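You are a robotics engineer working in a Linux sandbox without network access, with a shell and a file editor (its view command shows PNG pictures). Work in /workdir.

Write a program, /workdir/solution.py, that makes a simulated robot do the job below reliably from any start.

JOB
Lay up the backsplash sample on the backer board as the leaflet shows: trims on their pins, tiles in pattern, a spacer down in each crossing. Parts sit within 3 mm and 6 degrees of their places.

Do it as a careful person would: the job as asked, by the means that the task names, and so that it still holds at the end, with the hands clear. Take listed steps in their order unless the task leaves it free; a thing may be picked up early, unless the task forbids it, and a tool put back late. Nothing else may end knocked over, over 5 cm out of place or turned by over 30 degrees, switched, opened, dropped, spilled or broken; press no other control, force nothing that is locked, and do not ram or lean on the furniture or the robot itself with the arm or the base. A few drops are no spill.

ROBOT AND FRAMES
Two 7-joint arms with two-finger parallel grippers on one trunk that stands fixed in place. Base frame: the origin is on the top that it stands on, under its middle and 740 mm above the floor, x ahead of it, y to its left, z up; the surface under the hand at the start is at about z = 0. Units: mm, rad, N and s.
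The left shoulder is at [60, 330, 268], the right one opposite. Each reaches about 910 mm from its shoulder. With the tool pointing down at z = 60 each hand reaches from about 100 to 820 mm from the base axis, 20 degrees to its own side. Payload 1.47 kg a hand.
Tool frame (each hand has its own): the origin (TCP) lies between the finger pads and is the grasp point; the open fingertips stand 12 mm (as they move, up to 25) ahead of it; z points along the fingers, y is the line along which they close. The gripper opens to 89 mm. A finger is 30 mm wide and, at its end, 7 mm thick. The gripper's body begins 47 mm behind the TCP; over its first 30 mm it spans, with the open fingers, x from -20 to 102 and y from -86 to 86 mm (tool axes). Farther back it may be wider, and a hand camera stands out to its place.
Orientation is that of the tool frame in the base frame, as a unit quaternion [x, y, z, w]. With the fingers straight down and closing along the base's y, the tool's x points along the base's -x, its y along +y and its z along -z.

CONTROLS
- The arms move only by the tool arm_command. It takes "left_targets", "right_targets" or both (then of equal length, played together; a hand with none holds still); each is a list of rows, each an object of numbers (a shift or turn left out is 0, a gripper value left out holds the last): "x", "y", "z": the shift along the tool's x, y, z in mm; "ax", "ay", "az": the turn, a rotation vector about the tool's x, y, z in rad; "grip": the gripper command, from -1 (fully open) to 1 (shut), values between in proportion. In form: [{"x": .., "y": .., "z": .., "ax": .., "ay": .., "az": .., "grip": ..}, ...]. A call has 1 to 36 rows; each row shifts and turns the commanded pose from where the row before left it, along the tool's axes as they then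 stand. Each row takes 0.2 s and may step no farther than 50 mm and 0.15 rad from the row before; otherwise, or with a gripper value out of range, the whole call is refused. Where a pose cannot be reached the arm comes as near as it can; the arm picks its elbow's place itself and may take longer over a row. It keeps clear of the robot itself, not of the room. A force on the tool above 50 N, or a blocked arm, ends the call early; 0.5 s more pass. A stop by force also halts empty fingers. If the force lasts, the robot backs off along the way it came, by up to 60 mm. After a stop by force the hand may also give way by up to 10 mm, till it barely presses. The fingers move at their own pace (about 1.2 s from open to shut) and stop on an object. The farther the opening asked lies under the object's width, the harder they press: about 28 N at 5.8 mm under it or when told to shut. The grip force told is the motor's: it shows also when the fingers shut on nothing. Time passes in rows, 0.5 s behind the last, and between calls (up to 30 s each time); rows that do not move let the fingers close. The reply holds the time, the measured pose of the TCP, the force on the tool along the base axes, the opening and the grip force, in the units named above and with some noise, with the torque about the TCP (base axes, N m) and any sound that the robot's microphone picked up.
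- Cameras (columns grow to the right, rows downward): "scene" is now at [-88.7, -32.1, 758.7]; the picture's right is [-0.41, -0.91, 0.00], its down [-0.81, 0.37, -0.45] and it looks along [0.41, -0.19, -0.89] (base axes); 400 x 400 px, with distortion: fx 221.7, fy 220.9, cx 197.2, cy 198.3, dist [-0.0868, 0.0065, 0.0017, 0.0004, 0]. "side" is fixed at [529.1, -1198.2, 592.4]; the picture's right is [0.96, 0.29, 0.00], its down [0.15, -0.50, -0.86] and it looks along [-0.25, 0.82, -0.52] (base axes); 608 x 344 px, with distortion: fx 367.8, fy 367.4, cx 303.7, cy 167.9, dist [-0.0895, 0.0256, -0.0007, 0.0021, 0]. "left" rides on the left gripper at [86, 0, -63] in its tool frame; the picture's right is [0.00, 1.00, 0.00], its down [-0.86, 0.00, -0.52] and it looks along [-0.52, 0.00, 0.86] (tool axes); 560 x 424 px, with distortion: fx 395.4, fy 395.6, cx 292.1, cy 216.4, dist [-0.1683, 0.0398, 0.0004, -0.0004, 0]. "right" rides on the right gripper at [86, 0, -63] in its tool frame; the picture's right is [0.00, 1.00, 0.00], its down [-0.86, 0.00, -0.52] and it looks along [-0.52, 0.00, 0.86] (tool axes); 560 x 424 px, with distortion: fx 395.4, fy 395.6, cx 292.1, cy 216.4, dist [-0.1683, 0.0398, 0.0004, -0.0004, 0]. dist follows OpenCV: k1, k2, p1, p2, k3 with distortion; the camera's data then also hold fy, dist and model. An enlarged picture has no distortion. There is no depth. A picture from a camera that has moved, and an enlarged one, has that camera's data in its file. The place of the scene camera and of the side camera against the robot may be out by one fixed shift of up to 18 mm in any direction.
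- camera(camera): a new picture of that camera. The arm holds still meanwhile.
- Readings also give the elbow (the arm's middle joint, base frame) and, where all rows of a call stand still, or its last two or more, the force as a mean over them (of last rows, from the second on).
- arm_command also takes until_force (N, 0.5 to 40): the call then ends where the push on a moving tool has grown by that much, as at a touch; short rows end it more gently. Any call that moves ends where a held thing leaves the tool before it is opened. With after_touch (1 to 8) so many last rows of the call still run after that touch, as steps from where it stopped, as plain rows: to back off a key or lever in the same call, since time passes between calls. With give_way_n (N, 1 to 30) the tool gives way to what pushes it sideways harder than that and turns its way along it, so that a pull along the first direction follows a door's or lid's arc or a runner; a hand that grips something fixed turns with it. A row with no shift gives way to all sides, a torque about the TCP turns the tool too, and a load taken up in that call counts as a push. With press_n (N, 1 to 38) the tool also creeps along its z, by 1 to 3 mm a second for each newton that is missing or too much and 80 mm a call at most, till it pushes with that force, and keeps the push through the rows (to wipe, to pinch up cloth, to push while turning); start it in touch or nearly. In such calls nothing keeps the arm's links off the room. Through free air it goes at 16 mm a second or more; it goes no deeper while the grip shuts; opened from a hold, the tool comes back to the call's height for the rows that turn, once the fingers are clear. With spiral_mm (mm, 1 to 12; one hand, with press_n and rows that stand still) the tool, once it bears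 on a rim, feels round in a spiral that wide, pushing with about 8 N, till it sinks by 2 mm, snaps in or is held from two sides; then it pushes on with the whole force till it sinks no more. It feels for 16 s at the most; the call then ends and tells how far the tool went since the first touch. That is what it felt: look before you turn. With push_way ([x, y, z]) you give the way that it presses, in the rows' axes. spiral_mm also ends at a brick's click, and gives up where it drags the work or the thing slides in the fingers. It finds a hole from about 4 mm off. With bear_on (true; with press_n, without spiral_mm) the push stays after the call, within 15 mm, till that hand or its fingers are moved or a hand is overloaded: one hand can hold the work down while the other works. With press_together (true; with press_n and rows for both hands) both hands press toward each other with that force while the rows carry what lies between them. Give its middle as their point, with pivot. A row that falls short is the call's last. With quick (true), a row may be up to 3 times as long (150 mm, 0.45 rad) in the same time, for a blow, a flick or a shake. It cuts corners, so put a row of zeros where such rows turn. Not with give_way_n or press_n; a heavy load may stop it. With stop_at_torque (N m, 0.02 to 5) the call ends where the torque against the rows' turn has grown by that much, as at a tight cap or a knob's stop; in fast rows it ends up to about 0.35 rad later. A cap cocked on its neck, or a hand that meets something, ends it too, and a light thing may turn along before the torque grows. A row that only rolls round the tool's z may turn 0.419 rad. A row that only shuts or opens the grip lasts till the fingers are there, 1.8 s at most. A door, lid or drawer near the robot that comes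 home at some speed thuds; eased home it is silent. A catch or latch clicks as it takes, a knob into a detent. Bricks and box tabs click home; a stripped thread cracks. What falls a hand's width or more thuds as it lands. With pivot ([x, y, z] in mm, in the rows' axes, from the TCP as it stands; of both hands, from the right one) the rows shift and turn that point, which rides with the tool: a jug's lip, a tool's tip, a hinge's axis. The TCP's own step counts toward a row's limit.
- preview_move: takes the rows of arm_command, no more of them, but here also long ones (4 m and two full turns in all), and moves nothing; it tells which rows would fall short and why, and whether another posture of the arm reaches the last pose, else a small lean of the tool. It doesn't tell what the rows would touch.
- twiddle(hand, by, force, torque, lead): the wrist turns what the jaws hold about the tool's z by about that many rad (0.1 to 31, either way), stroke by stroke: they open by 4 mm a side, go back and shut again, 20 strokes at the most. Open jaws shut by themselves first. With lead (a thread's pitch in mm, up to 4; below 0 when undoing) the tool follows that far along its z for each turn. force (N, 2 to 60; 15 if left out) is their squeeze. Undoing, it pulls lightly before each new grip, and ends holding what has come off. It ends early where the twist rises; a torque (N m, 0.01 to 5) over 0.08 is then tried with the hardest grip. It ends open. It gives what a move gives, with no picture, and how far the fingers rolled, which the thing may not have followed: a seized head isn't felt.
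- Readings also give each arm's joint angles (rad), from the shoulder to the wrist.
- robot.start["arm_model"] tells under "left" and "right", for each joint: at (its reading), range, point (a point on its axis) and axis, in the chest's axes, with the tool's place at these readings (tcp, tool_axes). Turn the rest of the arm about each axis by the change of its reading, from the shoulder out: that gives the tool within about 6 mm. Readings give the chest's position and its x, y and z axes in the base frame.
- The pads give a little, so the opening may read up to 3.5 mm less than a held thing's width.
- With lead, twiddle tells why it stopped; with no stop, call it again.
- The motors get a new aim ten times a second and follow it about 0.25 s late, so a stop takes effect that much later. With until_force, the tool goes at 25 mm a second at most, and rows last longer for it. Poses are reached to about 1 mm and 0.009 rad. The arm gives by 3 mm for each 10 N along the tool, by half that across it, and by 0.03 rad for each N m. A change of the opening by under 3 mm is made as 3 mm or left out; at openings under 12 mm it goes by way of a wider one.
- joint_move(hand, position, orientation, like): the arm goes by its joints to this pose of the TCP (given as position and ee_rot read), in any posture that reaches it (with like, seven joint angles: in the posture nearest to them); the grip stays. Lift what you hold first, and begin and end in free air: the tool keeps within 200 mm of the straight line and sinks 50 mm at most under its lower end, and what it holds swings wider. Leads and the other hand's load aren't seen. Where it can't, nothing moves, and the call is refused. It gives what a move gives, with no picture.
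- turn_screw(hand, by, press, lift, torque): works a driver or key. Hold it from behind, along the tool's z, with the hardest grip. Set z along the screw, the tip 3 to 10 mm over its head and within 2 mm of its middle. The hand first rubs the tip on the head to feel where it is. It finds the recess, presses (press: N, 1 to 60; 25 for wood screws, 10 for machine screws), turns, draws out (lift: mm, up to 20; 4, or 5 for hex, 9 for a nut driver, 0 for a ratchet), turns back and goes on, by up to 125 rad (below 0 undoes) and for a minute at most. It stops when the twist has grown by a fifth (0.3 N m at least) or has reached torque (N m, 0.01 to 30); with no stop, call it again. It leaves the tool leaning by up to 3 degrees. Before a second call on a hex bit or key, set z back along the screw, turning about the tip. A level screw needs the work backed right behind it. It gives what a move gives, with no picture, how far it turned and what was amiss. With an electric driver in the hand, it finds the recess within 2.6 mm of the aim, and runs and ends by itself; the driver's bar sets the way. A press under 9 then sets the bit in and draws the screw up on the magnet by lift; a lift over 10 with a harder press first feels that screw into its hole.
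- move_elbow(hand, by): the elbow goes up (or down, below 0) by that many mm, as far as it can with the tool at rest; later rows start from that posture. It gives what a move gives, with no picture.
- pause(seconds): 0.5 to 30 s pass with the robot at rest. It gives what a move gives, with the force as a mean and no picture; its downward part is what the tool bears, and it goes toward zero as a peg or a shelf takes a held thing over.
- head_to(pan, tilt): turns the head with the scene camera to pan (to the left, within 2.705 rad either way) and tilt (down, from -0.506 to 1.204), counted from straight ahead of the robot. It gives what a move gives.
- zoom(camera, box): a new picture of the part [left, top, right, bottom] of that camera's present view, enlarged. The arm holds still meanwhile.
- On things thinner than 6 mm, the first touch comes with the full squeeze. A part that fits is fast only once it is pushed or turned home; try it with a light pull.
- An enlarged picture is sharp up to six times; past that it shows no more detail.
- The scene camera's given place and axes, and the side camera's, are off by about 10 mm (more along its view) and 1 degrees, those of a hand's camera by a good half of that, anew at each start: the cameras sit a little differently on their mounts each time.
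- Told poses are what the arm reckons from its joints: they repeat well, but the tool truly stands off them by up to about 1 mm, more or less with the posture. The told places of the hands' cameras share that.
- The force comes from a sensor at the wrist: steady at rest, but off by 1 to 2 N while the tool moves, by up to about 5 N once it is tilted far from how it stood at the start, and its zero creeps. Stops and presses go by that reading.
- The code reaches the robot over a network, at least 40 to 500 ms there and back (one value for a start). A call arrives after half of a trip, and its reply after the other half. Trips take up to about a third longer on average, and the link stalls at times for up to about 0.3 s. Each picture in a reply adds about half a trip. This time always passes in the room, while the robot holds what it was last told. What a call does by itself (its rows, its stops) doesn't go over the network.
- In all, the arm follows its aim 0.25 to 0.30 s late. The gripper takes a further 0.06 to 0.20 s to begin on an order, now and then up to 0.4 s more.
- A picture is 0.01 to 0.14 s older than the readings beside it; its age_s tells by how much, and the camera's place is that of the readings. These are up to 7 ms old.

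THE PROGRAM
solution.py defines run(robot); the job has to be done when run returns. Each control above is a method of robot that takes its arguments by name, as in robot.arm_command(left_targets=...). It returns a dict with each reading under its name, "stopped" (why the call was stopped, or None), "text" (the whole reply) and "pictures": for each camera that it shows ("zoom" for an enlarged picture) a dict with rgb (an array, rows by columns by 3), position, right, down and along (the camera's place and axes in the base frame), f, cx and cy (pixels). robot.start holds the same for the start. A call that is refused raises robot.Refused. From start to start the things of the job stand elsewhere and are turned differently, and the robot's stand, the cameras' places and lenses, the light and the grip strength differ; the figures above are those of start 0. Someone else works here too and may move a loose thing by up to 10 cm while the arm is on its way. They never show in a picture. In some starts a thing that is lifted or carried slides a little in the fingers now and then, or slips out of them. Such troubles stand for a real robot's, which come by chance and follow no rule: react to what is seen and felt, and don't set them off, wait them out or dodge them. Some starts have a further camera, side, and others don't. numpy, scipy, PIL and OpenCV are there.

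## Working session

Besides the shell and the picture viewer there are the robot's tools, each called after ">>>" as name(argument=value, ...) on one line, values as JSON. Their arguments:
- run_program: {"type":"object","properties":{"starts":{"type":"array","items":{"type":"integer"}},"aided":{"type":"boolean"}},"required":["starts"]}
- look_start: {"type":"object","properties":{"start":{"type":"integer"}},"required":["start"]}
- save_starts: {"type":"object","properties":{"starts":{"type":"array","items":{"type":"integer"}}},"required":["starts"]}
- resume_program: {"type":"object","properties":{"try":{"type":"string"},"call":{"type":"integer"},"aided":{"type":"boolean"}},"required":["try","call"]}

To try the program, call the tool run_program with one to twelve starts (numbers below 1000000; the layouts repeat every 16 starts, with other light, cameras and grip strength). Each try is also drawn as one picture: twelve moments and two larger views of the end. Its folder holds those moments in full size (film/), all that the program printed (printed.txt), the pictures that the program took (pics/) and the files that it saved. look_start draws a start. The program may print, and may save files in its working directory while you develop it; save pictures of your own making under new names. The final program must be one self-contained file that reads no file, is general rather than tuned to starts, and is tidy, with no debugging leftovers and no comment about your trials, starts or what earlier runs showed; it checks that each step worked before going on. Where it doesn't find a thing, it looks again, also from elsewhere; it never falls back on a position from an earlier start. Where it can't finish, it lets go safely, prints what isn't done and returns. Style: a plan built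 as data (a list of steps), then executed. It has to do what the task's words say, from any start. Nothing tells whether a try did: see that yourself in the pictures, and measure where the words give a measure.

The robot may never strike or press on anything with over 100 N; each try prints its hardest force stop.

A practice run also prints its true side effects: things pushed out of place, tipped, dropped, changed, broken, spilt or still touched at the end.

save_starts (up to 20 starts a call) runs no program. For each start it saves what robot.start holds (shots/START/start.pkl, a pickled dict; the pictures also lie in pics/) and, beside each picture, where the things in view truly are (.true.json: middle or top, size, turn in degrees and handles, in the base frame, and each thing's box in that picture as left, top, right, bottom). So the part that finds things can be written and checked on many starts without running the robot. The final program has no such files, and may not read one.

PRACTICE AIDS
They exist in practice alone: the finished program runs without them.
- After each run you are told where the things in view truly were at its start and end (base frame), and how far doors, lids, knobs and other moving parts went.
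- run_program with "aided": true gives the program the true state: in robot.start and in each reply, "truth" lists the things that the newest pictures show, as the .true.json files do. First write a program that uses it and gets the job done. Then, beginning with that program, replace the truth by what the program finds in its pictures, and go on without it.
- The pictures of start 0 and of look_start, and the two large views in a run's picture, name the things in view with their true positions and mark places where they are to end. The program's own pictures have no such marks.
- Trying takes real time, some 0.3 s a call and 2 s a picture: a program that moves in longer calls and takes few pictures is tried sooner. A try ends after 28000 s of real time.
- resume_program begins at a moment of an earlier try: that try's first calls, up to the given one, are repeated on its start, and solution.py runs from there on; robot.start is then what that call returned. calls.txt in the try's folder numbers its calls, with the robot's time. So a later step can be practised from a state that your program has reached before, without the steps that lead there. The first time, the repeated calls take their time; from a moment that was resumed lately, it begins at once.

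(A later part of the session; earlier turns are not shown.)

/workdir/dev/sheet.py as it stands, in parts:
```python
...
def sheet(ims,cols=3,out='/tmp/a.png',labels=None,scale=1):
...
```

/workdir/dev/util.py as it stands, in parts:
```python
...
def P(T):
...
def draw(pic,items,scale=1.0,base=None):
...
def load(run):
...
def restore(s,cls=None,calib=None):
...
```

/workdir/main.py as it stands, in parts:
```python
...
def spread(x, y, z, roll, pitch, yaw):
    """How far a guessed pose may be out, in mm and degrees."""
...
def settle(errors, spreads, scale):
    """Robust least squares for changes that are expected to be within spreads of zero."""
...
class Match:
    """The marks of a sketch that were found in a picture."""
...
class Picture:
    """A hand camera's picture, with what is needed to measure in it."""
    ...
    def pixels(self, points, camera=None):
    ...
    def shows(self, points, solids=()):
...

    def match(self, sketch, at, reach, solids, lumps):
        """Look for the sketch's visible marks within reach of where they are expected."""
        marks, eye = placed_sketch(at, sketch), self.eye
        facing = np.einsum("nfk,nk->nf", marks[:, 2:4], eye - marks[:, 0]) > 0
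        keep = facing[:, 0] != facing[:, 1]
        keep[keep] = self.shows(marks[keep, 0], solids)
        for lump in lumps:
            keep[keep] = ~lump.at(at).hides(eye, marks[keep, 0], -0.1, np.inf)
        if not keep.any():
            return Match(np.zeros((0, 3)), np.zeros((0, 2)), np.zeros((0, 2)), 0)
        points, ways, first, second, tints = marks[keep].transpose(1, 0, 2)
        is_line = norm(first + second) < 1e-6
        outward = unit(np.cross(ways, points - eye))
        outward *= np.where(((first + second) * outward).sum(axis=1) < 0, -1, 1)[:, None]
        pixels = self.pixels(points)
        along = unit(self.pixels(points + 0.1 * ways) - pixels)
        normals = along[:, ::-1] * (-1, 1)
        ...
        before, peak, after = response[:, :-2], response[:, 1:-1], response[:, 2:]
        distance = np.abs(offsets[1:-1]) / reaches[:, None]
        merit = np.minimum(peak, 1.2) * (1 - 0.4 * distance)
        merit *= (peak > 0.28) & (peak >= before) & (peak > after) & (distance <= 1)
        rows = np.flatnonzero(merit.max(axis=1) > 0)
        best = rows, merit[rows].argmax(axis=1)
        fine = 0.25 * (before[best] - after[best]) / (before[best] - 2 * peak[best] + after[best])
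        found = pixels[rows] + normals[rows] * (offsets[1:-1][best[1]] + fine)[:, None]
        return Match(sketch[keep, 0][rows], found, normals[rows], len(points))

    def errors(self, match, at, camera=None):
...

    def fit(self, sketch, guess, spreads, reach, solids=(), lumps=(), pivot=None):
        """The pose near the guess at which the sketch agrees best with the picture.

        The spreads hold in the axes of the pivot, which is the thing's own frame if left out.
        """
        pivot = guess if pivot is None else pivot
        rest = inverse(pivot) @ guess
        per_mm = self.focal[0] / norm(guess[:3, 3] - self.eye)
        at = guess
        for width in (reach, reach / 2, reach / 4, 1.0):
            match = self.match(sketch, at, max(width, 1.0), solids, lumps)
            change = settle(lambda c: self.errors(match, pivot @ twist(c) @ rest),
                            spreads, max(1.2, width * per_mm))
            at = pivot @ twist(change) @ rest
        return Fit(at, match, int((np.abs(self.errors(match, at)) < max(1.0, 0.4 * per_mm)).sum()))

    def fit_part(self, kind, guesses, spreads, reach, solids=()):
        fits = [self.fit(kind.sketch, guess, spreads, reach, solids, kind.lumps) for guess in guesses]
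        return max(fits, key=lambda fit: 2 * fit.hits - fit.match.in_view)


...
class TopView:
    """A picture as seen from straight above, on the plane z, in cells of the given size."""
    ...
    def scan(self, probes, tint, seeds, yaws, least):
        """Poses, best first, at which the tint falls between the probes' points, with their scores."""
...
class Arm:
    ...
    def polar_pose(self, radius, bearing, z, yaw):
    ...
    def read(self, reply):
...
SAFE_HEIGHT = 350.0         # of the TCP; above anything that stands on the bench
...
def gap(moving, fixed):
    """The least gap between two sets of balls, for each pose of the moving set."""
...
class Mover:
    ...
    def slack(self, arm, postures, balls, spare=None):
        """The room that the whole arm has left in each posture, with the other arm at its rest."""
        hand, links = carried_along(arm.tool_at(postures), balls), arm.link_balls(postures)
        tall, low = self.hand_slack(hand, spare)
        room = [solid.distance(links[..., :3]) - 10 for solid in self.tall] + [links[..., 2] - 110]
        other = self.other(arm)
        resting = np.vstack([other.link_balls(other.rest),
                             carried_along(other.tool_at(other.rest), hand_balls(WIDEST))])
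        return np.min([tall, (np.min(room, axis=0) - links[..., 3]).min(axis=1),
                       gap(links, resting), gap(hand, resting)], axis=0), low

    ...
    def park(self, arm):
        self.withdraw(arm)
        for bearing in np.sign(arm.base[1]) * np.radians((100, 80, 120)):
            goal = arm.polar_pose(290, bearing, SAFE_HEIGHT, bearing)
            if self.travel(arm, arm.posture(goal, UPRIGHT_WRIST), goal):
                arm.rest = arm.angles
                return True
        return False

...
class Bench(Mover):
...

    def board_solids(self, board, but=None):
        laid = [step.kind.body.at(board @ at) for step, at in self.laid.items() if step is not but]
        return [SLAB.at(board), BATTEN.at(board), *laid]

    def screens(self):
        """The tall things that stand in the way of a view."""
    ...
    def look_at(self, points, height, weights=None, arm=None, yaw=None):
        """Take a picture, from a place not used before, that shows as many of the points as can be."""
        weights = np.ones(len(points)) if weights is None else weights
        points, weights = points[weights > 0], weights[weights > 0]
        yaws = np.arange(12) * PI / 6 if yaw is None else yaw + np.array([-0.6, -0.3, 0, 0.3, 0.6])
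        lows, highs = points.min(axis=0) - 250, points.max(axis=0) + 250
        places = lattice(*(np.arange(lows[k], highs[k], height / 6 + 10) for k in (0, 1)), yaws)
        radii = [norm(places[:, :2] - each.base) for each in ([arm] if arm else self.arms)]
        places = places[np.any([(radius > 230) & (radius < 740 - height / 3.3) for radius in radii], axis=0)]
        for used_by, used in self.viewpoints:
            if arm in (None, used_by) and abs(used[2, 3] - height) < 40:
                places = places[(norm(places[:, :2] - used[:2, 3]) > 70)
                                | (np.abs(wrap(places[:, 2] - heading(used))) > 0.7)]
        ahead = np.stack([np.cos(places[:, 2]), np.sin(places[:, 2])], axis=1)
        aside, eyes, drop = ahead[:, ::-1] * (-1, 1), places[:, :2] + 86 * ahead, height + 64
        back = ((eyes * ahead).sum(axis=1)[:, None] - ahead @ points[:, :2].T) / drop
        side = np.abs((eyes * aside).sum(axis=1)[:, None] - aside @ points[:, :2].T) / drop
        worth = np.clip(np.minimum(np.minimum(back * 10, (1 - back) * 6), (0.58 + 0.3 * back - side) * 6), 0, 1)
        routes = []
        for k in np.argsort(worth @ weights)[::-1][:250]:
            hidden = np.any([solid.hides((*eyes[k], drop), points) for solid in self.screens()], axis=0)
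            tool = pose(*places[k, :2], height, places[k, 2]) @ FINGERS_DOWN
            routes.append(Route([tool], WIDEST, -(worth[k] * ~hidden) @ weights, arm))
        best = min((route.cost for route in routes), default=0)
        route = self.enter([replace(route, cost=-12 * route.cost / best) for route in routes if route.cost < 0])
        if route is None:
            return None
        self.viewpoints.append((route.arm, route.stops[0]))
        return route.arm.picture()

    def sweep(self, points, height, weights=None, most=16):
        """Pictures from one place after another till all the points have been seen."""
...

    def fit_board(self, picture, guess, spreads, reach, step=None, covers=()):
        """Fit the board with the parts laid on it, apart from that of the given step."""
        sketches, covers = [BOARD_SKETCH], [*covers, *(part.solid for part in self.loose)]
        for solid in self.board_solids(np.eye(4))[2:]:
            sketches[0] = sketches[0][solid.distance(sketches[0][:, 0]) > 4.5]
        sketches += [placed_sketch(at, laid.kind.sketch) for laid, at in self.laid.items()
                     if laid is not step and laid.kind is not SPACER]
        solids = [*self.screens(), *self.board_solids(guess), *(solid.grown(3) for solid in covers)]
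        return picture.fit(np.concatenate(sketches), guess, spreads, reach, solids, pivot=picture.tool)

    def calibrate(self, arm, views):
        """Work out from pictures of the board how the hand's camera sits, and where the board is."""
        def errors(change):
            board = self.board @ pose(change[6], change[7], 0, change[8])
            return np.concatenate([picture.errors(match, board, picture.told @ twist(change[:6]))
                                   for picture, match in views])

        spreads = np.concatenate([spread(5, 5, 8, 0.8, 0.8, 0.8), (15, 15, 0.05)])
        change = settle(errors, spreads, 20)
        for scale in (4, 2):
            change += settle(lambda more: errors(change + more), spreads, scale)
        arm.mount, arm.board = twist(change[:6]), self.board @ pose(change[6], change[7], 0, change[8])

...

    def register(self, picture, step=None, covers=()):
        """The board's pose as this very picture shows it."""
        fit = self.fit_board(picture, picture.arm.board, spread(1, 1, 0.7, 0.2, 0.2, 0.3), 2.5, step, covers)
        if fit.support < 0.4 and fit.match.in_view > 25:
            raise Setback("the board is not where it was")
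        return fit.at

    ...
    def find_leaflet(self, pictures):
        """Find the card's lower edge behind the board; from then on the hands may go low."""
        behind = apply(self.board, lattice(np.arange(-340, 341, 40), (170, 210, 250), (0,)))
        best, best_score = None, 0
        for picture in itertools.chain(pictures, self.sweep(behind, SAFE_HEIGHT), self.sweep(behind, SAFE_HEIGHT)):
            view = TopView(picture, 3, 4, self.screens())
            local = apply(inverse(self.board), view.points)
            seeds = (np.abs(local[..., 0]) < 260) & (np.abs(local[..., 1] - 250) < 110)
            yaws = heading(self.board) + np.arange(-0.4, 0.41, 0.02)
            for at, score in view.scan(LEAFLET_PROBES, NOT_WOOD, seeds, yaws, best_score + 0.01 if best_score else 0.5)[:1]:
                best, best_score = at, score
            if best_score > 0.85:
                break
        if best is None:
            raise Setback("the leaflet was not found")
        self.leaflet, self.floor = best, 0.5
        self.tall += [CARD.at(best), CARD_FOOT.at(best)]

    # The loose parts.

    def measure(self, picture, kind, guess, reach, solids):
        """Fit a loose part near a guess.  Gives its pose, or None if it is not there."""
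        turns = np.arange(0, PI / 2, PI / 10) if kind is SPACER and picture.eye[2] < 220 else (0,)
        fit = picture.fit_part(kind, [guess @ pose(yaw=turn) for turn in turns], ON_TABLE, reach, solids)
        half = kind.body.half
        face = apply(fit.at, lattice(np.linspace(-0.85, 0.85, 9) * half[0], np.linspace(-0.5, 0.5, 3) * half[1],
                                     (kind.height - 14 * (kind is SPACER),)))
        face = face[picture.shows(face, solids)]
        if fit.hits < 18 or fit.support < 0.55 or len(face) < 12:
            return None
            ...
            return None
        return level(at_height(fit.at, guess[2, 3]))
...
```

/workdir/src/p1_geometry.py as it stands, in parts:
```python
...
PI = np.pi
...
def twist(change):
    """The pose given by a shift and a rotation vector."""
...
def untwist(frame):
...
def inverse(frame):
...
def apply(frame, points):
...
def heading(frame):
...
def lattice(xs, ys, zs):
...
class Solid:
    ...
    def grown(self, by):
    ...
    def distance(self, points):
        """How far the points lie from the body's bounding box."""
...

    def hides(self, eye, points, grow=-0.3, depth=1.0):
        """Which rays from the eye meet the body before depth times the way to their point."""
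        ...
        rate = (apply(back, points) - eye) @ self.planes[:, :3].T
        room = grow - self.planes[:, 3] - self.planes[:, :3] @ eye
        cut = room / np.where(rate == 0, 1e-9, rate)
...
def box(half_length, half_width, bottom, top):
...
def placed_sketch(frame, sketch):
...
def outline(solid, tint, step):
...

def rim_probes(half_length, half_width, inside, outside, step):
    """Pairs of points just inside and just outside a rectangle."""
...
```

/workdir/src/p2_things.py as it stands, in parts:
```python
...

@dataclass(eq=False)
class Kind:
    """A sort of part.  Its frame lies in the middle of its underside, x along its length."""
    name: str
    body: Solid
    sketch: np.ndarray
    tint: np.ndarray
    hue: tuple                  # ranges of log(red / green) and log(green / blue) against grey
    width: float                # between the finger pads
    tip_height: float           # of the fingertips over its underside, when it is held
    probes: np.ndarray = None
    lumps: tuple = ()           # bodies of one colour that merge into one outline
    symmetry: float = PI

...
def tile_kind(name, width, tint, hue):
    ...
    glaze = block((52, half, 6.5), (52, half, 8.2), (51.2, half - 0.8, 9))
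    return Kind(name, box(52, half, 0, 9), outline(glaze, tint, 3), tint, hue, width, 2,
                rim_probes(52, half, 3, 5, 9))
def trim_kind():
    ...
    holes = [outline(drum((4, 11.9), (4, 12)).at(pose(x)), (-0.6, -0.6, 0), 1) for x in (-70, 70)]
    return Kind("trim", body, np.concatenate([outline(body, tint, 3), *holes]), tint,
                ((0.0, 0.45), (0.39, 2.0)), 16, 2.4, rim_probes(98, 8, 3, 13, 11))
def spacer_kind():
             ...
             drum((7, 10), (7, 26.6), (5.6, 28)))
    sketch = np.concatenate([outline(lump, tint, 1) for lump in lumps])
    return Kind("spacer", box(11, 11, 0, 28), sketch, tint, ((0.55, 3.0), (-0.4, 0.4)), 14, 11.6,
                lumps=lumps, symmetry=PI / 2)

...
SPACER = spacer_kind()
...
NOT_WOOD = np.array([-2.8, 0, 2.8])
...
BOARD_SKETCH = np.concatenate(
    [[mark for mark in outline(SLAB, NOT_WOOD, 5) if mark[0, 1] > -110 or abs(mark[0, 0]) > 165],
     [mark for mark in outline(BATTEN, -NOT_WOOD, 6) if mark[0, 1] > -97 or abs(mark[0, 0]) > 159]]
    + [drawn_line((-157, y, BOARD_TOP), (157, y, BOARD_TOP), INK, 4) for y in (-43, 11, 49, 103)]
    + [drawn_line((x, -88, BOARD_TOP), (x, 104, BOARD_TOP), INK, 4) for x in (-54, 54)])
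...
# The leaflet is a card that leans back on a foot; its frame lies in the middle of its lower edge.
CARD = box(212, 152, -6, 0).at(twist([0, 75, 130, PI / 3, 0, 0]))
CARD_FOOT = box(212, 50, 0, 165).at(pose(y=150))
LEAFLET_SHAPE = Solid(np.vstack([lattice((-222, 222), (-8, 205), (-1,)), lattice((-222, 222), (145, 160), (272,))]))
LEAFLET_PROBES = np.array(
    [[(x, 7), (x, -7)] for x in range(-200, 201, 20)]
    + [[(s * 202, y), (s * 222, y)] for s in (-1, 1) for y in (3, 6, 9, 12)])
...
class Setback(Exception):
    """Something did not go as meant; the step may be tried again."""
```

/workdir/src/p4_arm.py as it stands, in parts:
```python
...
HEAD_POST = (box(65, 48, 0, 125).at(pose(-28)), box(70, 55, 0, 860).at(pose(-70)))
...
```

View /tmp/a.png

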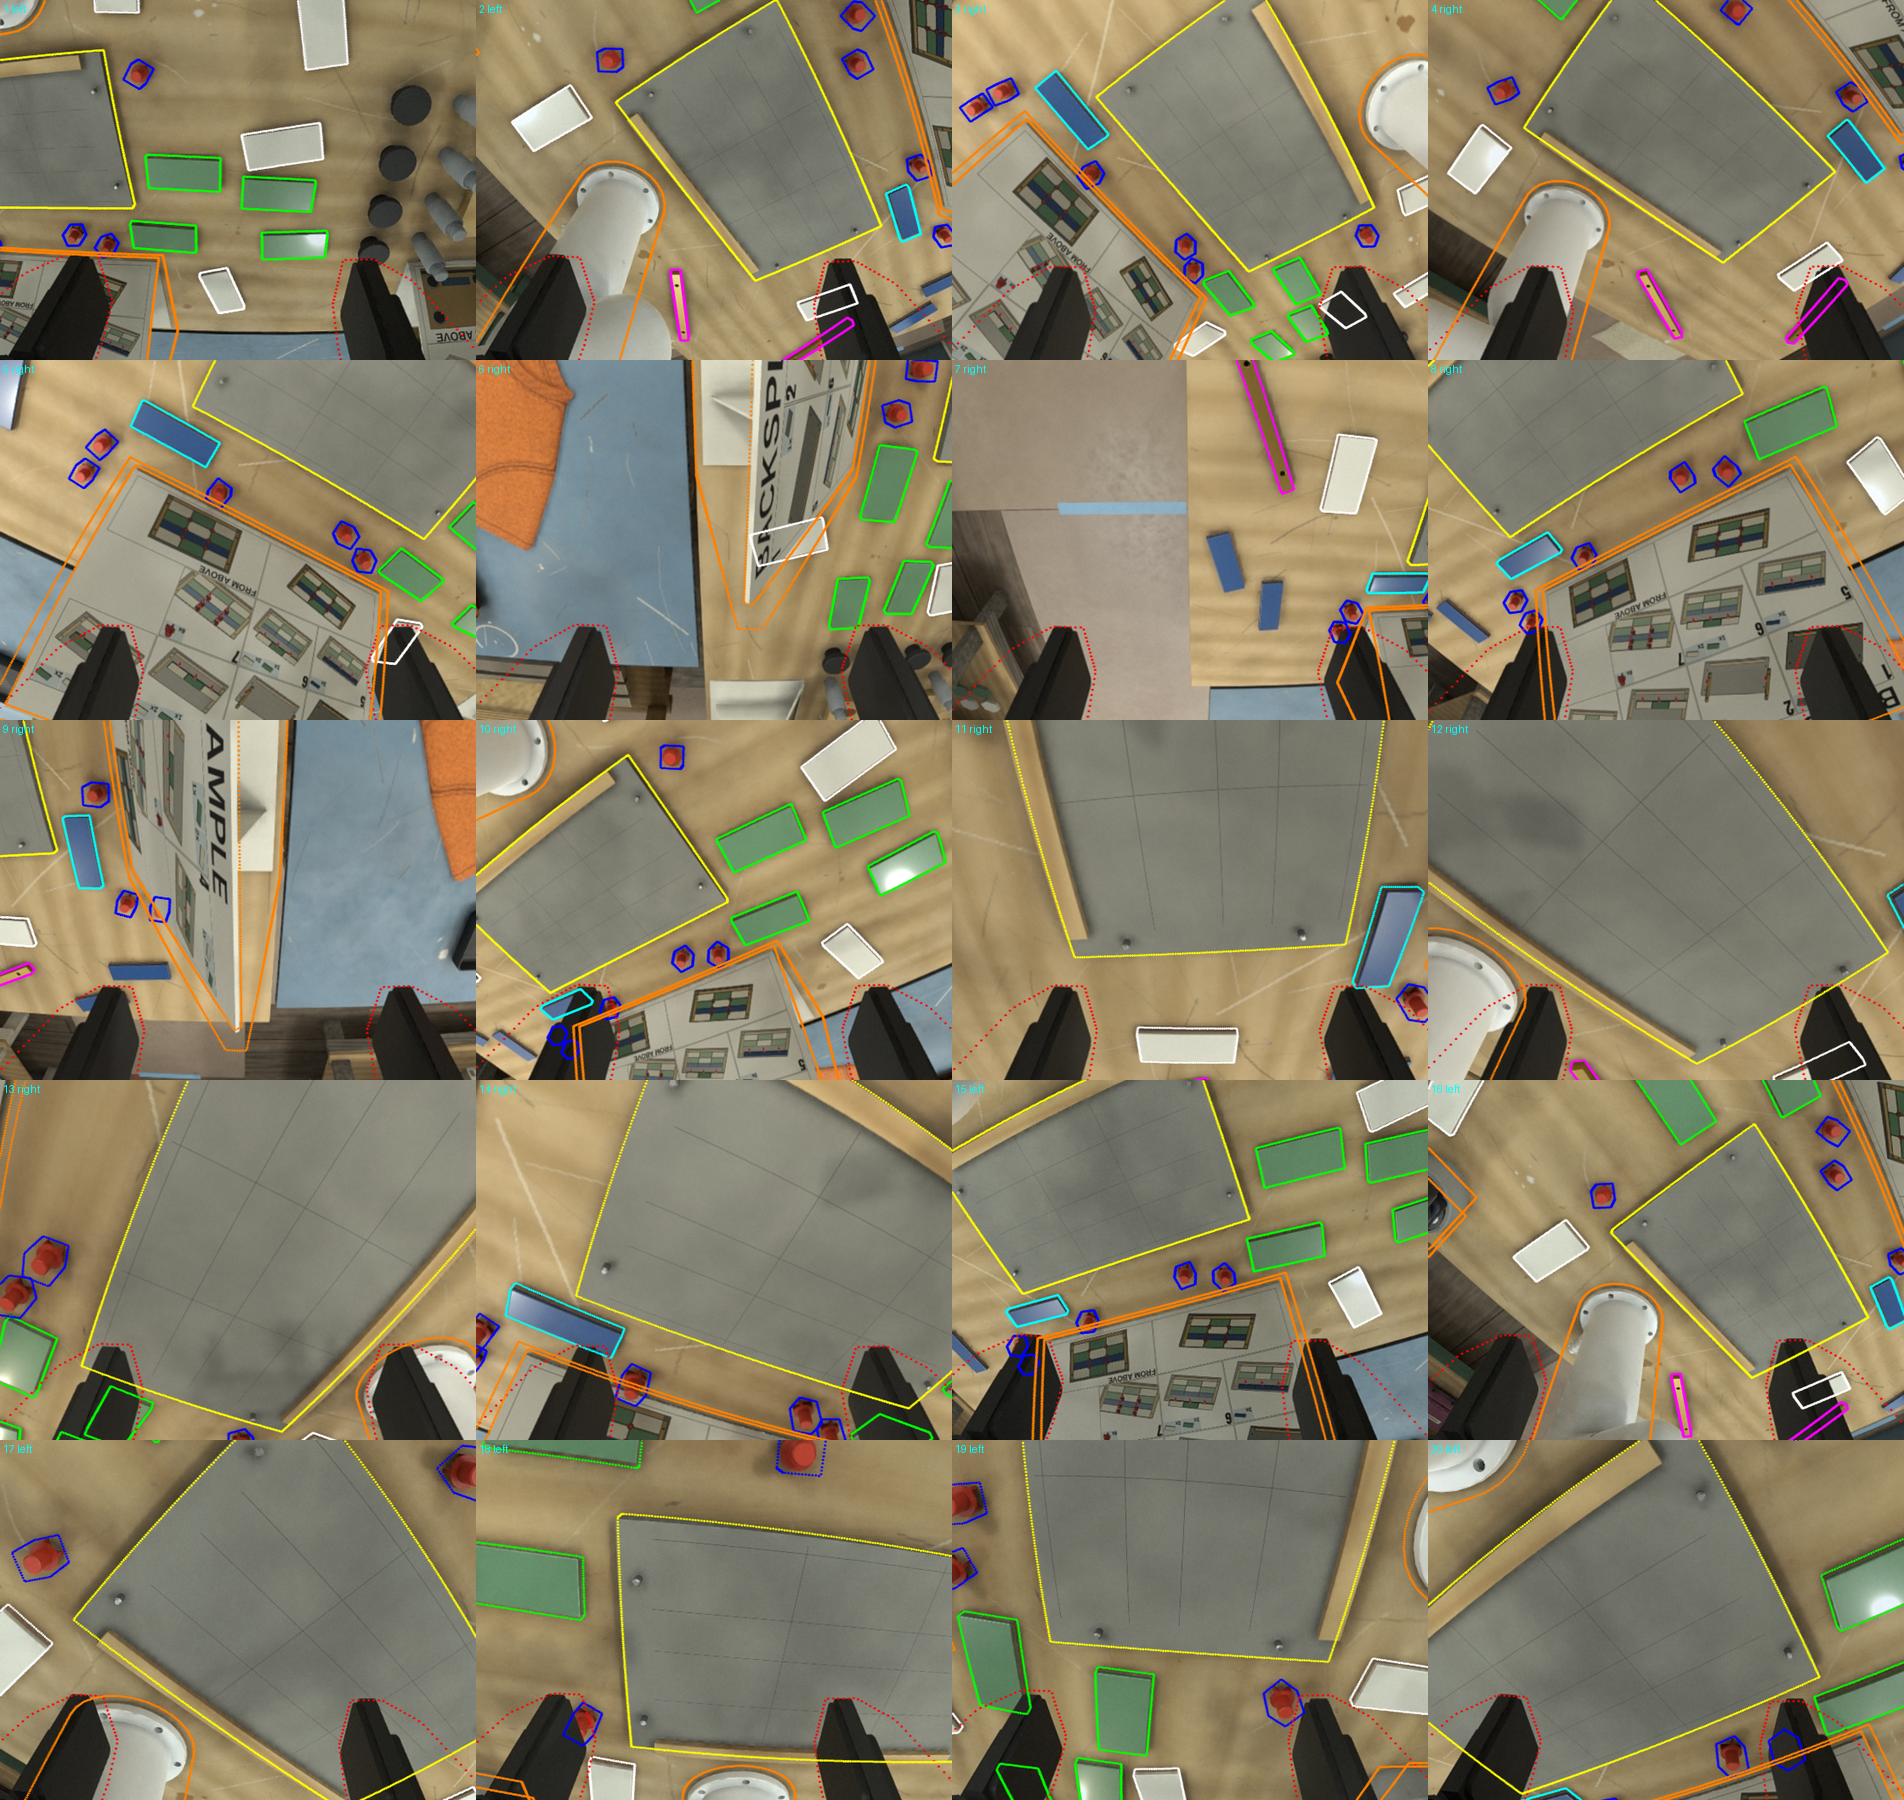

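```bash
cd /workdir; grep -v "^\[.*\]    \." runs/008_start106/log.txt | grep -v "note\|from" | cut -c1-190 | sed -n '/picture #[0-9]* right/,$p' | head -40;  grep -h "REFUSED\|FAILED" runs/008*/log.txt | cut -c14-150 | sort | uniq -c | sort -rn | head -20
```

```text
[  65.7 c43] picture #16 right [cpu 0.02]
[  65.7 c43] fit_board #16 hits 26/31 d [-4.18  1.86  4.41  0.02  0.22  0.59] [cpu 0.02]
[  68.7 c45] REFUSED joint_move it found no way there; nothing moved
[  68.7 c45] travel FAILED right (177.8,120.2,350.0 y169.1) [ 1.32 -0.04 -0.    1.74  0.    1.44 -1.64] [cpu 0.06]
[  68.7 c46] REFUSED joint_move it found no way there; nothing moved
[  68.7 c46] travel FAILED right (177.8,120.2,350.0 y-173.7) [ 1.32 -0.04 -0.    1.74  0.    1.44 -1.94] [cpu 0.01]
[  72.9 c47] enter 232 routes -> right cost -11.4 (177.8,51.9,350.0 y-173.7) [cpu 0.09]
[  72.9 c48] picture #17 right [cpu 0.02]
[  72.9 c48] fit_board #17 hits 127/128 d [-5.28  0.07  5.6   0.13  0.06  0.96] [cpu 0.02]
[  72.9 c48] calibrate right [ 0.18  1.88 -8.77  0.28  0.22  0.03] board (317.5,116.2,0.0 y-95.4) res [0.13] [cpu 0.00]
[  74.7 c49] enter 250 routes -> right cost -12.0 (234.4,155.2,160.0 y-179.4) [cpu 0.02]
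[  74.7 c50] picture #18 right [cpu 0.02]
[  74.7 c50] fit_board #18 hits 505/513 d [-1.29  1.55 -3.09 -0.07  0.39  0.11] [cpu 0.04]
[  74.7 c50] calibrate right [-2.13  4.69 -2.58 -0.14  0.32 -0.26] board (325.1,116.2,0.0 y-95.2) res [0.14, 0.18] [cpu 0.01]
[  76.5 c51] enter 250 routes -> right cost -11.6 (271.1,228.6,160.0 y140.5) [cpu 0.01]
[  76.5 c52] picture #19 right [cpu 0.02]
[  76.5 c52] fit_board #19 hits 6/7 d [ 0.78 -1.14  0.12  0.05  0.02 -0.06] [cpu 0.02]
[  80.2 c53] enter 250 routes -> right cost -12.0 (344.4,81.9,160.0 y-2.8) [cpu 0.02]
[  80.2 c54] picture #20 right [cpu 0.02]
[  80.2 c54] fit_board #20 hits 62/229 d [ 2.34 -1.19  0.15 -0.14  0.02 -0.03] [cpu 0.02]
[  82.0 c55] enter 250 routes -> right cost -11.6 (344.4,45.2,160.0 y-42.9) [cpu 0.01]
[  82.0 c56] picture #21 right [cpu 0.02]
[  82.0 c56] fit_board #21 hits 15/23 d [-0.   -2.82 -1.02  0.24  0.03  0.04] [cpu 0.02]
[  89.1 c57] enter 242 routes -> right cost -11.8 (286.6,-69.0,290.0 y60.0) [cpu 0.02]
[  89.1 c58] picture #22 right [cpu 0.02]
[  93.8 c59] enter 250 routes -> right cost -11.2 (286.6,281.0,290.0 y-90.0) [cpu 0.02]
[  93.8 c60] picture #23 right [cpu 0.02]
[ 101.6 c62] enter 237 routes -> right cost -10.6 (694.9,-360.7,290.0 y-30.0) [cpu 0.08]
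[ 101.6 c63] picture #24 right [cpu 0.02]
[ 106.5 c65] enter 234 routes -> right cost -9.4 (111.6,47.7,290.0 y0.0) [cpu 0.04]
[ 106.5 c66] picture #25 right [cpu 0.02]
[ 117.3 c70] enter 250 routes -> left cost -12.0 (636.6,631.0,290.0 y60.0) [cpu 0.04]
[ 117.3 c71] picture #26 left [cpu 0.02]
[ 117.3 c71] survey 
      9 REFUSED joint_move it found no way there; nothing moved
      1 travel FAILED right (280.4,252.0,203.0 y90.0) [ 1.21  0.55 -0.    1.36  0.    1.23 -0.36] [cpu 0.04]
      1 travel FAILED right (236.5,252.0,203.0 y90.0) [ 1.28  0.49 -0.    1.45  0.    1.2  -0.29] [cpu 0.03]
      1 travel FAILED right (177.8,120.2,350.0 y169.1) [ 1.32 -0.04 -0.    1.74  0.    1.44 -1.64] [cpu 0.06]
      1 travel FAILED right (177.8,120.2,350.0 y-173.7) [ 1.32 -0.04 -0.    1.74  0.    1.44 -1.94] [cpu 0.01]
      1 travel FAILED right (-85.5,-159.0,290.0 y150.0) [ 2.28 -0.91 -0.    2.57  0.    1.48 -0.34] [cpu 0.08]
      1 travel FAILED right (-202.1,-217.3,290.0 y150.0) [ 2.74 -0.67 -0.    2.45  0.    1.37  0.12] [cpu 0.10]
      1 travel FAILED right (-168.9,-224.8,290.0 y180.0) [ 2.71 -0.8   0.    2.52  0.    1.43 -0.43] [cpu 0.15]
      1 travel FAILED right (-168.9,-224.8,290.0 y150.0) [ 2.71 -0.8   0.    2.52  0.    1.43  0.09] [cpu 0.16]
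      1 travel FAILED right (-168.9,-166.4,290.0 y150.0) [ 2.52 -0.69  0.    2.46  0.    1.37 -0.1 ] [cpu 0.15]
      1 travel FAILED right (-168.9,-166.4,290.0 y120.0) [ 2.52 -0.69  0.    2.46  0.    1.37  0.43] [cpu 0.15]
      1 travel FAILED right (-168.9,-166.4,290.0 y-150.0) [ 2.52 -0.69  0.    2.46  0.    1.37 -1.14] [cpu 0.15]
      1 travel FAILED right (-143.8,-275.6,290.0 y180.0) [ 2.88 -0.97 -0.    2.59  0.    1.52 -0.26] [cpu 0.09]
      1 travel FAILED right (-143.8,-275.6,290.0 y150.0) [ 2.88 -0.97 -0.    2.59  0.    1.52  0.26] [cpu 0.14]
      1 travel FAILED right (-143.8,-275.6,290.0 y150.0) [ 2.88 -0.97 -0.    2.59  0.    1.52  0.26] [cpu 0.10]
      1 travel FAILED right (-143.8,-217.3,290.0 y150.0) [ 2.64 -0.88 -0.    2.55  0.    1.47  0.02] [cpu 0.13]
      1 travel FAILED right (-143.8,-217.3,290.0 y150.0) [ 2.64 -0.88 -0.    2.55  0.    1.47  0.02] [cpu 0.09]
      1 travel FAILED right (-143.8,-217.3,290.0 y120.0) [ 2.64 -0.88 -0.    2.55  0.    1.47  0.54] [cpu 0.10]
      1 travel FAILED right (-143.8,-159.0,290.0 y150.0) [ 2.44 -0.75 -0.    2.49  0.    1.4  -0.18] [cpu 0.13]
      1 travel FAILED right (-143.8,-159.0,290.0 y150.0) [ 2.44 -0.75 -0.    2.49  0.    1.4  -0.18] [cpu 0.09]
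```

```bash
cd /workdir/src && python3 - <<'E'
s=open('p3_vision.py').read()
s=s.replace('''    def match(self, sketch, at, reach, solids, lumps):
        """Look for the sketch's visible marks within reach of where they are expected."""
        marks, eye = placed_sketch(at, sketch), self.eye
        facing = np.einsum("nfk,nk->nf", marks[:, 2:4], eye - marks[:, 0]) > 0
        keep = facing[:, 0] != facing[:, 1]
        keep[keep] = self.shows(marks[keep, 0], solids)
        for lump in lumps:
            keep[keep] = ~lump.at(at).hides(eye, marks[keep, 0], -0.1, np.inf)
''','''    def match(self, model, at, reach, solids):
        """Look for the model's visible marks within reach of where they are expected."""
        marks, eye = placed_sketch(at, model.sketch), self.eye
        facing = np.einsum("nfk,nk->nf", marks[:, 2:4], eye - marks[:, 0]) > 0
        keep = facing[:, 0] != facing[:, 1]
        keep[keep] = self.shows(marks[keep, 0], solids)
        for body in model.bodies:
            keep[keep] = ~body.at(at).hides(eye, marks[keep, 0], np.inf if model.one_colour else 1)
''')
s=s.replace("return Match(sketch[keep, 0][rows]","return Match(model.sketch[keep, 0][rows]")
s=s.replace('''    def fit(self, sketch, guess, spreads, reach, solids=(), lumps=(), pivot=None):
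        """The pose near the guess at which the sketch agrees best with the picture.''','''    def fit(self, model, guess, spreads, reach, solids=(), pivot=None):
        """The pose near the guess at which the model agrees best with the picture.''')
s=s.replace("self.match(sketch, at, max(width, 1.0), solids, lumps)","self.match(model, at, max(width, 1.0), solids)")
s=s.replace('''    def fit_part(self, kind, guesses, spreads, reach, solids=()):
        fits = [self.fit(kind.sketch, guess, spreads, reach, solids, kind.lumps) for guess in guesses]''','''    def best_fit(self, model, guesses, spreads, reach, solids=()):
        fits = [self.fit(model, guess, spreads, reach, solids) for guess in guesses]''')
open('p3_vision.py','w').write(s)
s=open('p1_geometry.py').read()
s=s.replace("def hides(self, eye, points, grow=-0.3, depth=1.0):","def hides(self, eye, points, depth=1.0):")
s=s.replace("room = grow - self.planes[:, 3] - self.planes[:, :3] @ eye","room = -0.15 - self.planes[:, 3] - self.planes[:, :3] @ eye")
s=s.replace('''def rim_probes(''','''@dataclass
class Model:
    """What a thing looks like: its sketch, and the bodies of it that may hide some of its marks."""
    sketch: np.ndarray
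    bodies: tuple = ()
    one_colour: bool = False    # then a mark with another of the bodies behind it does not show either


def rim_probes(''')
open('p1_geometry.py','w').write(s)
s=open('p2_things.py').read()
s=s.replace("    sketch: np.ndarray\n","    model: Model\n").replace("    lumps: tuple = ()           # bodies of one colour that merge into one outline\n","")
s=s.replace("box(52, half, 0, 9), outline(glaze, tint, 3),","box(52, half, 0, 9), Model(outline(glaze, tint, 3)),")
s=s.replace("body, np.concatenate([outline(body, tint, 3), *holes]), tint,","body, Model(np.concatenate([outline(body, tint, 3), *holes])), tint,")
s=s.replace('''    sketch = np.concatenate([outline(lump, tint, 1) for lump in lumps])
    return Kind("spacer", box(11, 11, 0, 28), sketch, tint, ((0.55, 3.0), (-0.4, 0.4)), 14, 11.6,
                lumps=lumps, symmetry=PI / 2)''','''    model = Model(np.concatenate([outline(lump, tint, 1) for lump in lumps]), lumps, one_colour=True)
    return Kind("spacer", box(11, 11, 0, 28), model, tint, ((0.55, 3.0), (-0.4, 0.4)), 14, 11.6,
                symmetry=PI / 2)''')
s=s.replace('''LEAFLET_SHAPE =''','''CARD_MODEL = Model(np.array([mark for mark in outline(CARD, NOT_WOOD, 8) if mark[0, 2] < 90]))
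LEAFLET_SHAPE =''').replace("CARD = box(212, 152, -6, 0)","CARD = box(210, 150, -3, 0)")
open('p2_things.py','w').write(s)
s=open('p6_bench.py').read()
s=s.replace('''        sketches, covers = [BOARD_SKETCH], [*covers, *(part.solid for part in self.loose)]
        for solid in self.board_solids(np.eye(4))[2:]:
            sketches[0] = sketches[0][solid.distance(sketches[0][:, 0]) > 4.5]
        sketches += [placed_sketch(at, laid.kind.sketch) for laid, at in self.laid.items()
                     if laid is not step and laid.kind is not SPACER]
        solids = [*self.screens(), *self.board_solids(guess), *(solid.grown(3) for solid in covers)]
        return picture.fit(np.concatenate(sketches), guess, spreads, reach, solids, pivot=picture.tool)
''','''        bodies, sketch = self.board_solids(np.eye(4)), BOARD_SKETCH
        for body in bodies[2:]:
            sketch = sketch[body.distance(sketch[:, 0]) > 4.5]
        sketch = np.concatenate([sketch] + [placed_sketch(at, laid.kind.model.sketch)
                                            for laid, at in self.laid.items() if laid.kind is not SPACER])
        solids = [*self.screens(), *(solid.grown(3) for solid in (*covers, *(p.solid for p in self.loose)))]
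        return picture.fit(Model(sketch, bodies), guess, spreads, reach, solids, pivot=picture.tool)
''')
s=s.replace('''    def fit_board(self, picture, guess, spreads, reach, step=None, covers=()):
        """Fit the board with the parts laid on it, apart from that of the given step."""''','''    def fit_board(self, picture, guess, spreads, reach, covers=()):
        """Fit the board together with the parts that are laid on it."""''')
s=s.replace("def register(self, picture, step=None, covers=()):","def register(self, picture, covers=()):").replace("2.5, step, covers)","2.5, covers)")
s=s.replace('''    def board_solids(self, board, but=None):
        laid = [step.kind.body.at(board @ at) for step, at in self.laid.items() if step is not but]
''','''    def board_solids(self, board):
        laid = [step.kind.body.at(board @ at) for step, at in self.laid.items()]
''')
s=s.replace('''            return np.concatenate([picture.errors(match, board, picture.told @ twist(change[:6]))
                                   for picture, match in views])

        spreads = np.concatenate([spread(5, 5, 8, 0.8, 0.8, 0.8), (15, 15, 0.05)])
        change = settle(errors, spreads, 20)
        for scale in (4, 2):
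            change += settle(lambda more: errors(change + more), spreads, scale)
''','''            return np.concatenate([picture.errors(match, board, picture.told @ twist(own) @ twist(change[:6]))
                                   for (picture, match), own in zip(views, change[9:].reshape(-1, 6))])

        spreads = np.concatenate([spread(6, 6, 8, 0.6, 0.6, 0.6), (15, 15, 0.05),
                                  *[spread(0.5, 0.5, 0.5, 0.08, 0.08, 0.08)] * len(views)])
        change = settle(errors, spreads, 20)
''')
s=s.replace('''        best, best_score = None, 0
        for picture in itertools.chain(pictures, self.sweep(behind, SAFE_HEIGHT), self.sweep(behind, SAFE_HEIGHT)):
            view = TopView(picture, 3, 4, self.screens())
            local = apply(inverse(self.board), view.points)
            seeds = (np.abs(local[..., 0]) < 260) & (np.abs(local[..., 1] - 250) < 110)
            yaws = heading(self.board) + np.arange(-0.4, 0.41, 0.02)
            for at, score in view.scan(LEAFLET_PROBES, NOT_WOOD, seeds, yaws, best_score + 0.01 if best_score else 0.5)[:1]:
                best, best_score = at, score
            if best_score > 0.85:
                break
        if best is None:
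            raise Setback("the leaflet was not found")
        self.leaflet, self.floor = best, 0.5
        self.tall += [CARD.at(best), CARD_FOOT.at(best)]
''','''        yaws = heading(self.board) + np.arange(-0.4, 0.41, 0.02)
        more = (self.look_at(behind, SAFE_HEIGHT, arm=pictures[0].arm) for _ in range(8))
        fits = []
        for picture in filter(None, itertools.chain(pictures, more)):
            view = TopView(picture, 3, 4, self.screens())
            local = apply(inverse(self.board), view.points)
            seeds = (np.abs(local[..., 0]) < 260) & (np.abs(local[..., 1] - 250) < 110)
            for guess, _ in view.scan(LEAFLET_PROBES, NOT_WOOD, seeds, yaws, 0.5)[:1]:
                fit = picture.fit(CARD_MODEL, guess, spread(10, 5, 0.3, 0.1, 0.1, 2), 14, self.screens())
                corners = picture.shows(apply(fit.at, lattice((-225, 225), (0,), (0,))), self.screens())
                fits.append((fit.hits * (1 + corners.sum()), fit.at))
                behind = apply(fit.at, lattice(np.linspace(-260, 260, 9), (-30, 30), (0,)))
            if fits and fits[-1][0] > 150:
                break
        if not fits:
            raise Setback("the leaflet was not found")
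        self.leaflet, self.floor = max(fits, key=lambda entry: entry[0])[1], 0.5
        self.tall += [CARD.at(self.leaflet), CARD_FOOT.at(self.leaflet)]
''')
s=s.replace("picture.fit_part(kind, ","picture.best_fit(kind.model, ")
s=s.replace("        for used_by, used in self.viewpoints:","        places = places[places[:, 0] > -80]\n        for used_by, used in self.viewpoints:")
open('p6_bench.py','w').write(s)
s=open('p5_mover.py').read()
s=s.replace("np.radians((100, 80, 120))","np.radians((95, 75, 115))").replace("arm.polar_pose(290, bearing, SAFE_HEIGHT, bearing)","arm.polar_pose(400, bearing, SAFE_HEIGHT + 50, bearing)")
s=s.replace("gap(links, resting), gap(hand, resting)]","gap(links, resting) - 20, gap(hand, resting) - 20]")
open('p5_mover.py','w').write(s)
E
cd /workdir; python3 dev/build.py; cat > /tmp/t3.py <<'E'
import sys; sys.path.insert(0,'/workdir/dev')
from util import *
import main
K=np.array([1,1,1,57.3,57.3,57.3])
for st in (100,101,103,104,106,107):
    L=load(f'008_start{st}'); print('==',st)
    for side in('right','left'):
        S=[s for s in L if s['side']==side and s['board'] is not None and s['tool'][2,3] in (s['tool'][2,3],) and (abs(s['tool'][2,3]-160)<5 or abs(s['tool'][2,3]-350)<5)]
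        b,_=restore(L[-1]); b.loose=[]; arm=b.arms[side=='right']; arm.mount=np.eye(4); arm.board=None; views=[]
        for s in S:
            arm.tool,arm.opening=s['tool'],s['opening']
            pic=Picture(dict(s['shot'],rgb=cv2.imdecode(s['png'],1)),arm)
            fit=b.fit_board(pic,b.board if arm.board is None else arm.board,spread(8,8,6,.8,.8,1.5)/(1 if len(views)<2 else 2),16 if len(views)<2 else 8)
            if fit.hits<100 or fit.support<.5: continue
            views.append((pic,fit.match)); b.calibrate(arm,views)
        ds=[]
        for pic,m in views:
            f=b.fit_board(pic,arm.board,spread(1,1,1,.2,.2,.3),2.5); ds.append(untwist(inverse(pic.tool)@f.at@inverse(arm.board)@pic.tool)*K)
        print(side,len(views),untwist(arm.mount)*K,P(arm.board),'rms',np.sqrt(np.mean(np.square(ds),0)),'max',np.abs(ds).max(0))
    b,_=restore(L[-1]); old=b.leaflet; b.leaflet=None; b.tall=b.tall[:2]; out=[]
    for s in L:
        if abs(s['tool'][2,3]-350)>5: continue
        c=[x for x in L if x['side']==s['side']][-1]; _,pic=restore(s,calib=c)
        view=TopView(pic,3,4,b.screens()); local=apply(inverse(b.board),view.points); seeds=(np.abs(local[...,0])<260)&(np.abs(local[...,1]-250)<110)
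        for g,sc in view.scan(LEAFLET_PROBES,NOT_WOOD,seeds,heading(b.board)+np.arange(-.4,.41,.02),.5)[:1]:
            fit=pic.fit(CARD_MODEL,g,spread(10,5,.3,.1,.1,2),14,b.screens()); c=pic.shows(apply(fit.at,lattice((-225,225),(0,),(0,))),b.screens())
            out.append(f"{P(inverse(b.board)@fit.at)}{fit.hits}/{fit.match.in_view}c{c.sum()}")
    print(' '.join(out))
E
python3 /tmp/t3.py
```

```text
== 100
right 10 [-3.44 -2.99 -5.96  0.55 -0.01 -0.19] (311.8,-289.2,0.0 y-90.0) rms [0.72 0.31 0.31 0.03 0.03 0.03] max [1.26 0.72 0.73 0.06 0.05 0.05]
left 6 [-0.27 -1.62  0.95  0.65  0.06 -0.51] (313.0,-289.0,0.0 y-90.1) rms [0.15 0.15 0.25 0.04 0.05 0.03] max [0.22 0.21 0.47 0.07 0.08 0.06]
(-6.6,198.8,0.0 y0.5)41/55c1 (1.6,198.0,0.0 y0.4)63/78c2 (-5.0,195.3,-0.0 y0.3)56/57c1 (-1.3,196.7,0.1 y0.2)63/78c2 (-2.4,196.2,0.1 y0.3)63/75c2 (-3.2,193.3,0.0 y0.3)56/69c2 (-4.9,195.9,0.0 y0.3)57/74c2 (139.4,176.2,0.0 y-6.8)13/63c1 (-3.4,197.8,0.0 y0.4)63/68c1 (101.4,188.5,0.0 y-13.8)11/55c1
== 101
right 7 [-1.61  0.58 12.5   0.22  0.26  0.46] (421.9,-6.9,0.0 y-178.9) rms [0.24 0.14 0.14 0.04 0.05 0.02] max [0.34 0.26 0.2  0.05 0.09 0.04]
left 6 [ 3.37  0.4  -3.09 -0.14  0.54 -0.47] (423.1,-8.1,0.0 y-178.8) rms [0.14 0.21 0.19 0.07 0.06 0.02] max [0.29 0.38 0.33 0.12 0.09 0.03]
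(8.2,216.7,-0.0 y-0.7)52/75c2 (14.8,214.0,0.0 y-1.1)62/62c2 (14.8,214.2,0.0 y-1.1)65/71c2 (15.5,215.7,0.0 y-0.8)62/62c1
== 103
right 9 [-3.52 -5.98 -6.86 -0.21  0.39 -0.3 ] (279.0,-385.0,0.0 y-88.1) rms [0.31 0.57 0.34 0.06 0.05 0.02] max [0.5  1.46 0.83 0.12 0.1  0.03]
left 6 [ 9.28 -2.14 -9.15  0.22 -0.19 -0.61] (279.6,-384.0,0.0 y-88.1) rms [0.36 0.34 0.33 0.03 0.03 0.03] max [0.57 0.53 0.52 0.06 0.04 0.04]
(12.3,229.0,0.0 y-1.2)43/43c1 (10.3,228.4,0.2 y-1.2)70/78c2 (7.0,228.7,0.0 y-1.3)60/76c2 (9.6,228.4,0.0 y-1.3)63/73c2 (211.0,220.2,0.0 y-1.3)25/62c1 (7.2,229.3,0.0 y-1.2)39/55c1 (8.6,229.7,0.0 y-1.3)61/63c1
== 104
right 11 [-0.56 -1.97 -7.37  0.32 -0.47 -0.73] (310.2,-278.3,0.0 y-91.8) rms [0.22 0.44 0.37 0.06 0.06 0.02] max [0.46 1.23 0.94 0.11 0.11 0.03]
left 6 [-1.71  2.36  5.21 -0.26  0.04 -0.25] (308.7,-279.3,0.0 y-91.7) rms [0.61 0.42 0.35 0.07 0.08 0.02] max [0.8  0.72 0.53 0.12 0.17 0.05]
(1.5,201.6,0.0 y0.7)42/52c1 (7.3,201.1,0.1 y0.6)63/75c2 (-82.8,199.4,0.0 y0.8)28/45c1 (6.9,202.2,0.1 y0.8)62/77c2 (7.0,202.4,0.1 y0.8)63/78c2 (192.4,200.4,-0.0 y-5.7)14/57c1 (3.4,201.9,0.0 y0.8)63/73c2 (6.8,201.7,0.0 y0.8)56/71c2 (-77.9,201.1,0.0 y0.8)41/70c1 (6.7,201.1,0.0 y0.7)63/73c2
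== 106
right 6 [-1.21 -2.17 -7.28 -0.21  0.34 -0.5 ] (317.1,117.4,0.0 y-95.0) rms [0.15 0.31 0.25 0.13 0.06 0.04] max [0.24 0.58 0.47 0.23 0.09 0.07]
left 11 [ 4.71 -2.06 -8.57 -0.33  0.61  0.63] (315.3,117.3,0.0 y-95.0) rms [0.17 0.16 0.29 0.04 0.08 0.05] max [0.39 0.28 0.6  0.07 0.16 0.1 ]
(-6.6,191.8,0.1 y4.7)58/75c2 (-5.9,193.0,0.0 y4.7)55/56c2 (-5.4,191.6,0.0 y4.7)56/64c2 (-12.0,191.6,0.0 y4.6)59/78c2 (-5.0,189.2,-0.0 y4.6)53/53c1 (-7.3,187.8,0.1 y4.5)78/78c2 (-5.7,187.8,-0.0 y4.8)62/63c1 (-68.2,181.9,0.0 y4.7)56/78c2 (-5.5,187.7,0.0 y4.5)65/65c1 (-3.0,183.8,0.0 y4.3)61/66c2 (-4.8,201.4,0.0 y4.4)54/63c1
== 107
right 11 [-0.83  4.04  5.84 -0.07  0.18 -0.13] (300.5,-297.7,0.0 y-87.4) rms [0.8  0.49 0.59 0.04 0.08 0.03] max [1.81 1.41 1.58 0.09 0.21 0.07]
left 6 [-2.11  3.7  -4.88 -0.39 -0.45 -0.09] (300.5,-296.2,0.0 y-87.4) rms [0.33 0.13 0.39 0.07 0.09 0.02] max [0.75 0.28 0.69 0.12 0.15 0.03]
(-6.3,210.0,0.0 y-2.2)34/51c1 (-0.0,208.3,0.1 y-2.4)61/73c2 (-2.7,206.6,-0.0 y-2.5)48/49c1 (4.2,207.7,0.1 y-2.6)62/77c2 (-0.3,207.8,0.1 y-2.6)63/78c2 (6.3,207.1,0.0 y-2.5)44/59c1 (1.3,207.2,0.0 y-2.5)63/70c2 (4.6,205.5,0.0 y-2.6)49/63c1 (1.4,203.8,0.0 y-2.4)63/79c2 (-1.6,208.3,0.0 y-2.2)62/66c2
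```

```bash
cd /workdir; cat > /tmp/t4.py <<'E'
import sys; sys.path.insert(0,'/workdir/dev')
from util import *
ims=[];lab=[]
for st in (100,101,104,106,107):
    L=load(f'008_start{st}')
    for s in L:
        c=[x for x in L if x['side']==s['side']][-1]; b,pic=restore(s,calib=c)
        px=pic.pixels(np.array([[-10,0,40.]]))[0]
        if 70<px[0]<490 and 40<px[1]<330 and len(ims)<9:
            ims.append(draw(pic,[(x,(255,128,0)) for x in HEAD_POST]+[(lattice(range(-100,101,20),range(-100,101,20),(0,)),(0,255,255)),(lattice((0,),range(-100,101,2),(0,)),(0,255,0)),(lattice(range(-100,101,2),(0,),(0,)),(255,0,0))])); lab.append(f"{st} {s['n']} {pic.eye.round()}")
sheet(ims,3,'/tmp/a.png',lab)
E
python3 /tmp/t4.py
```

```text
(no output)
```

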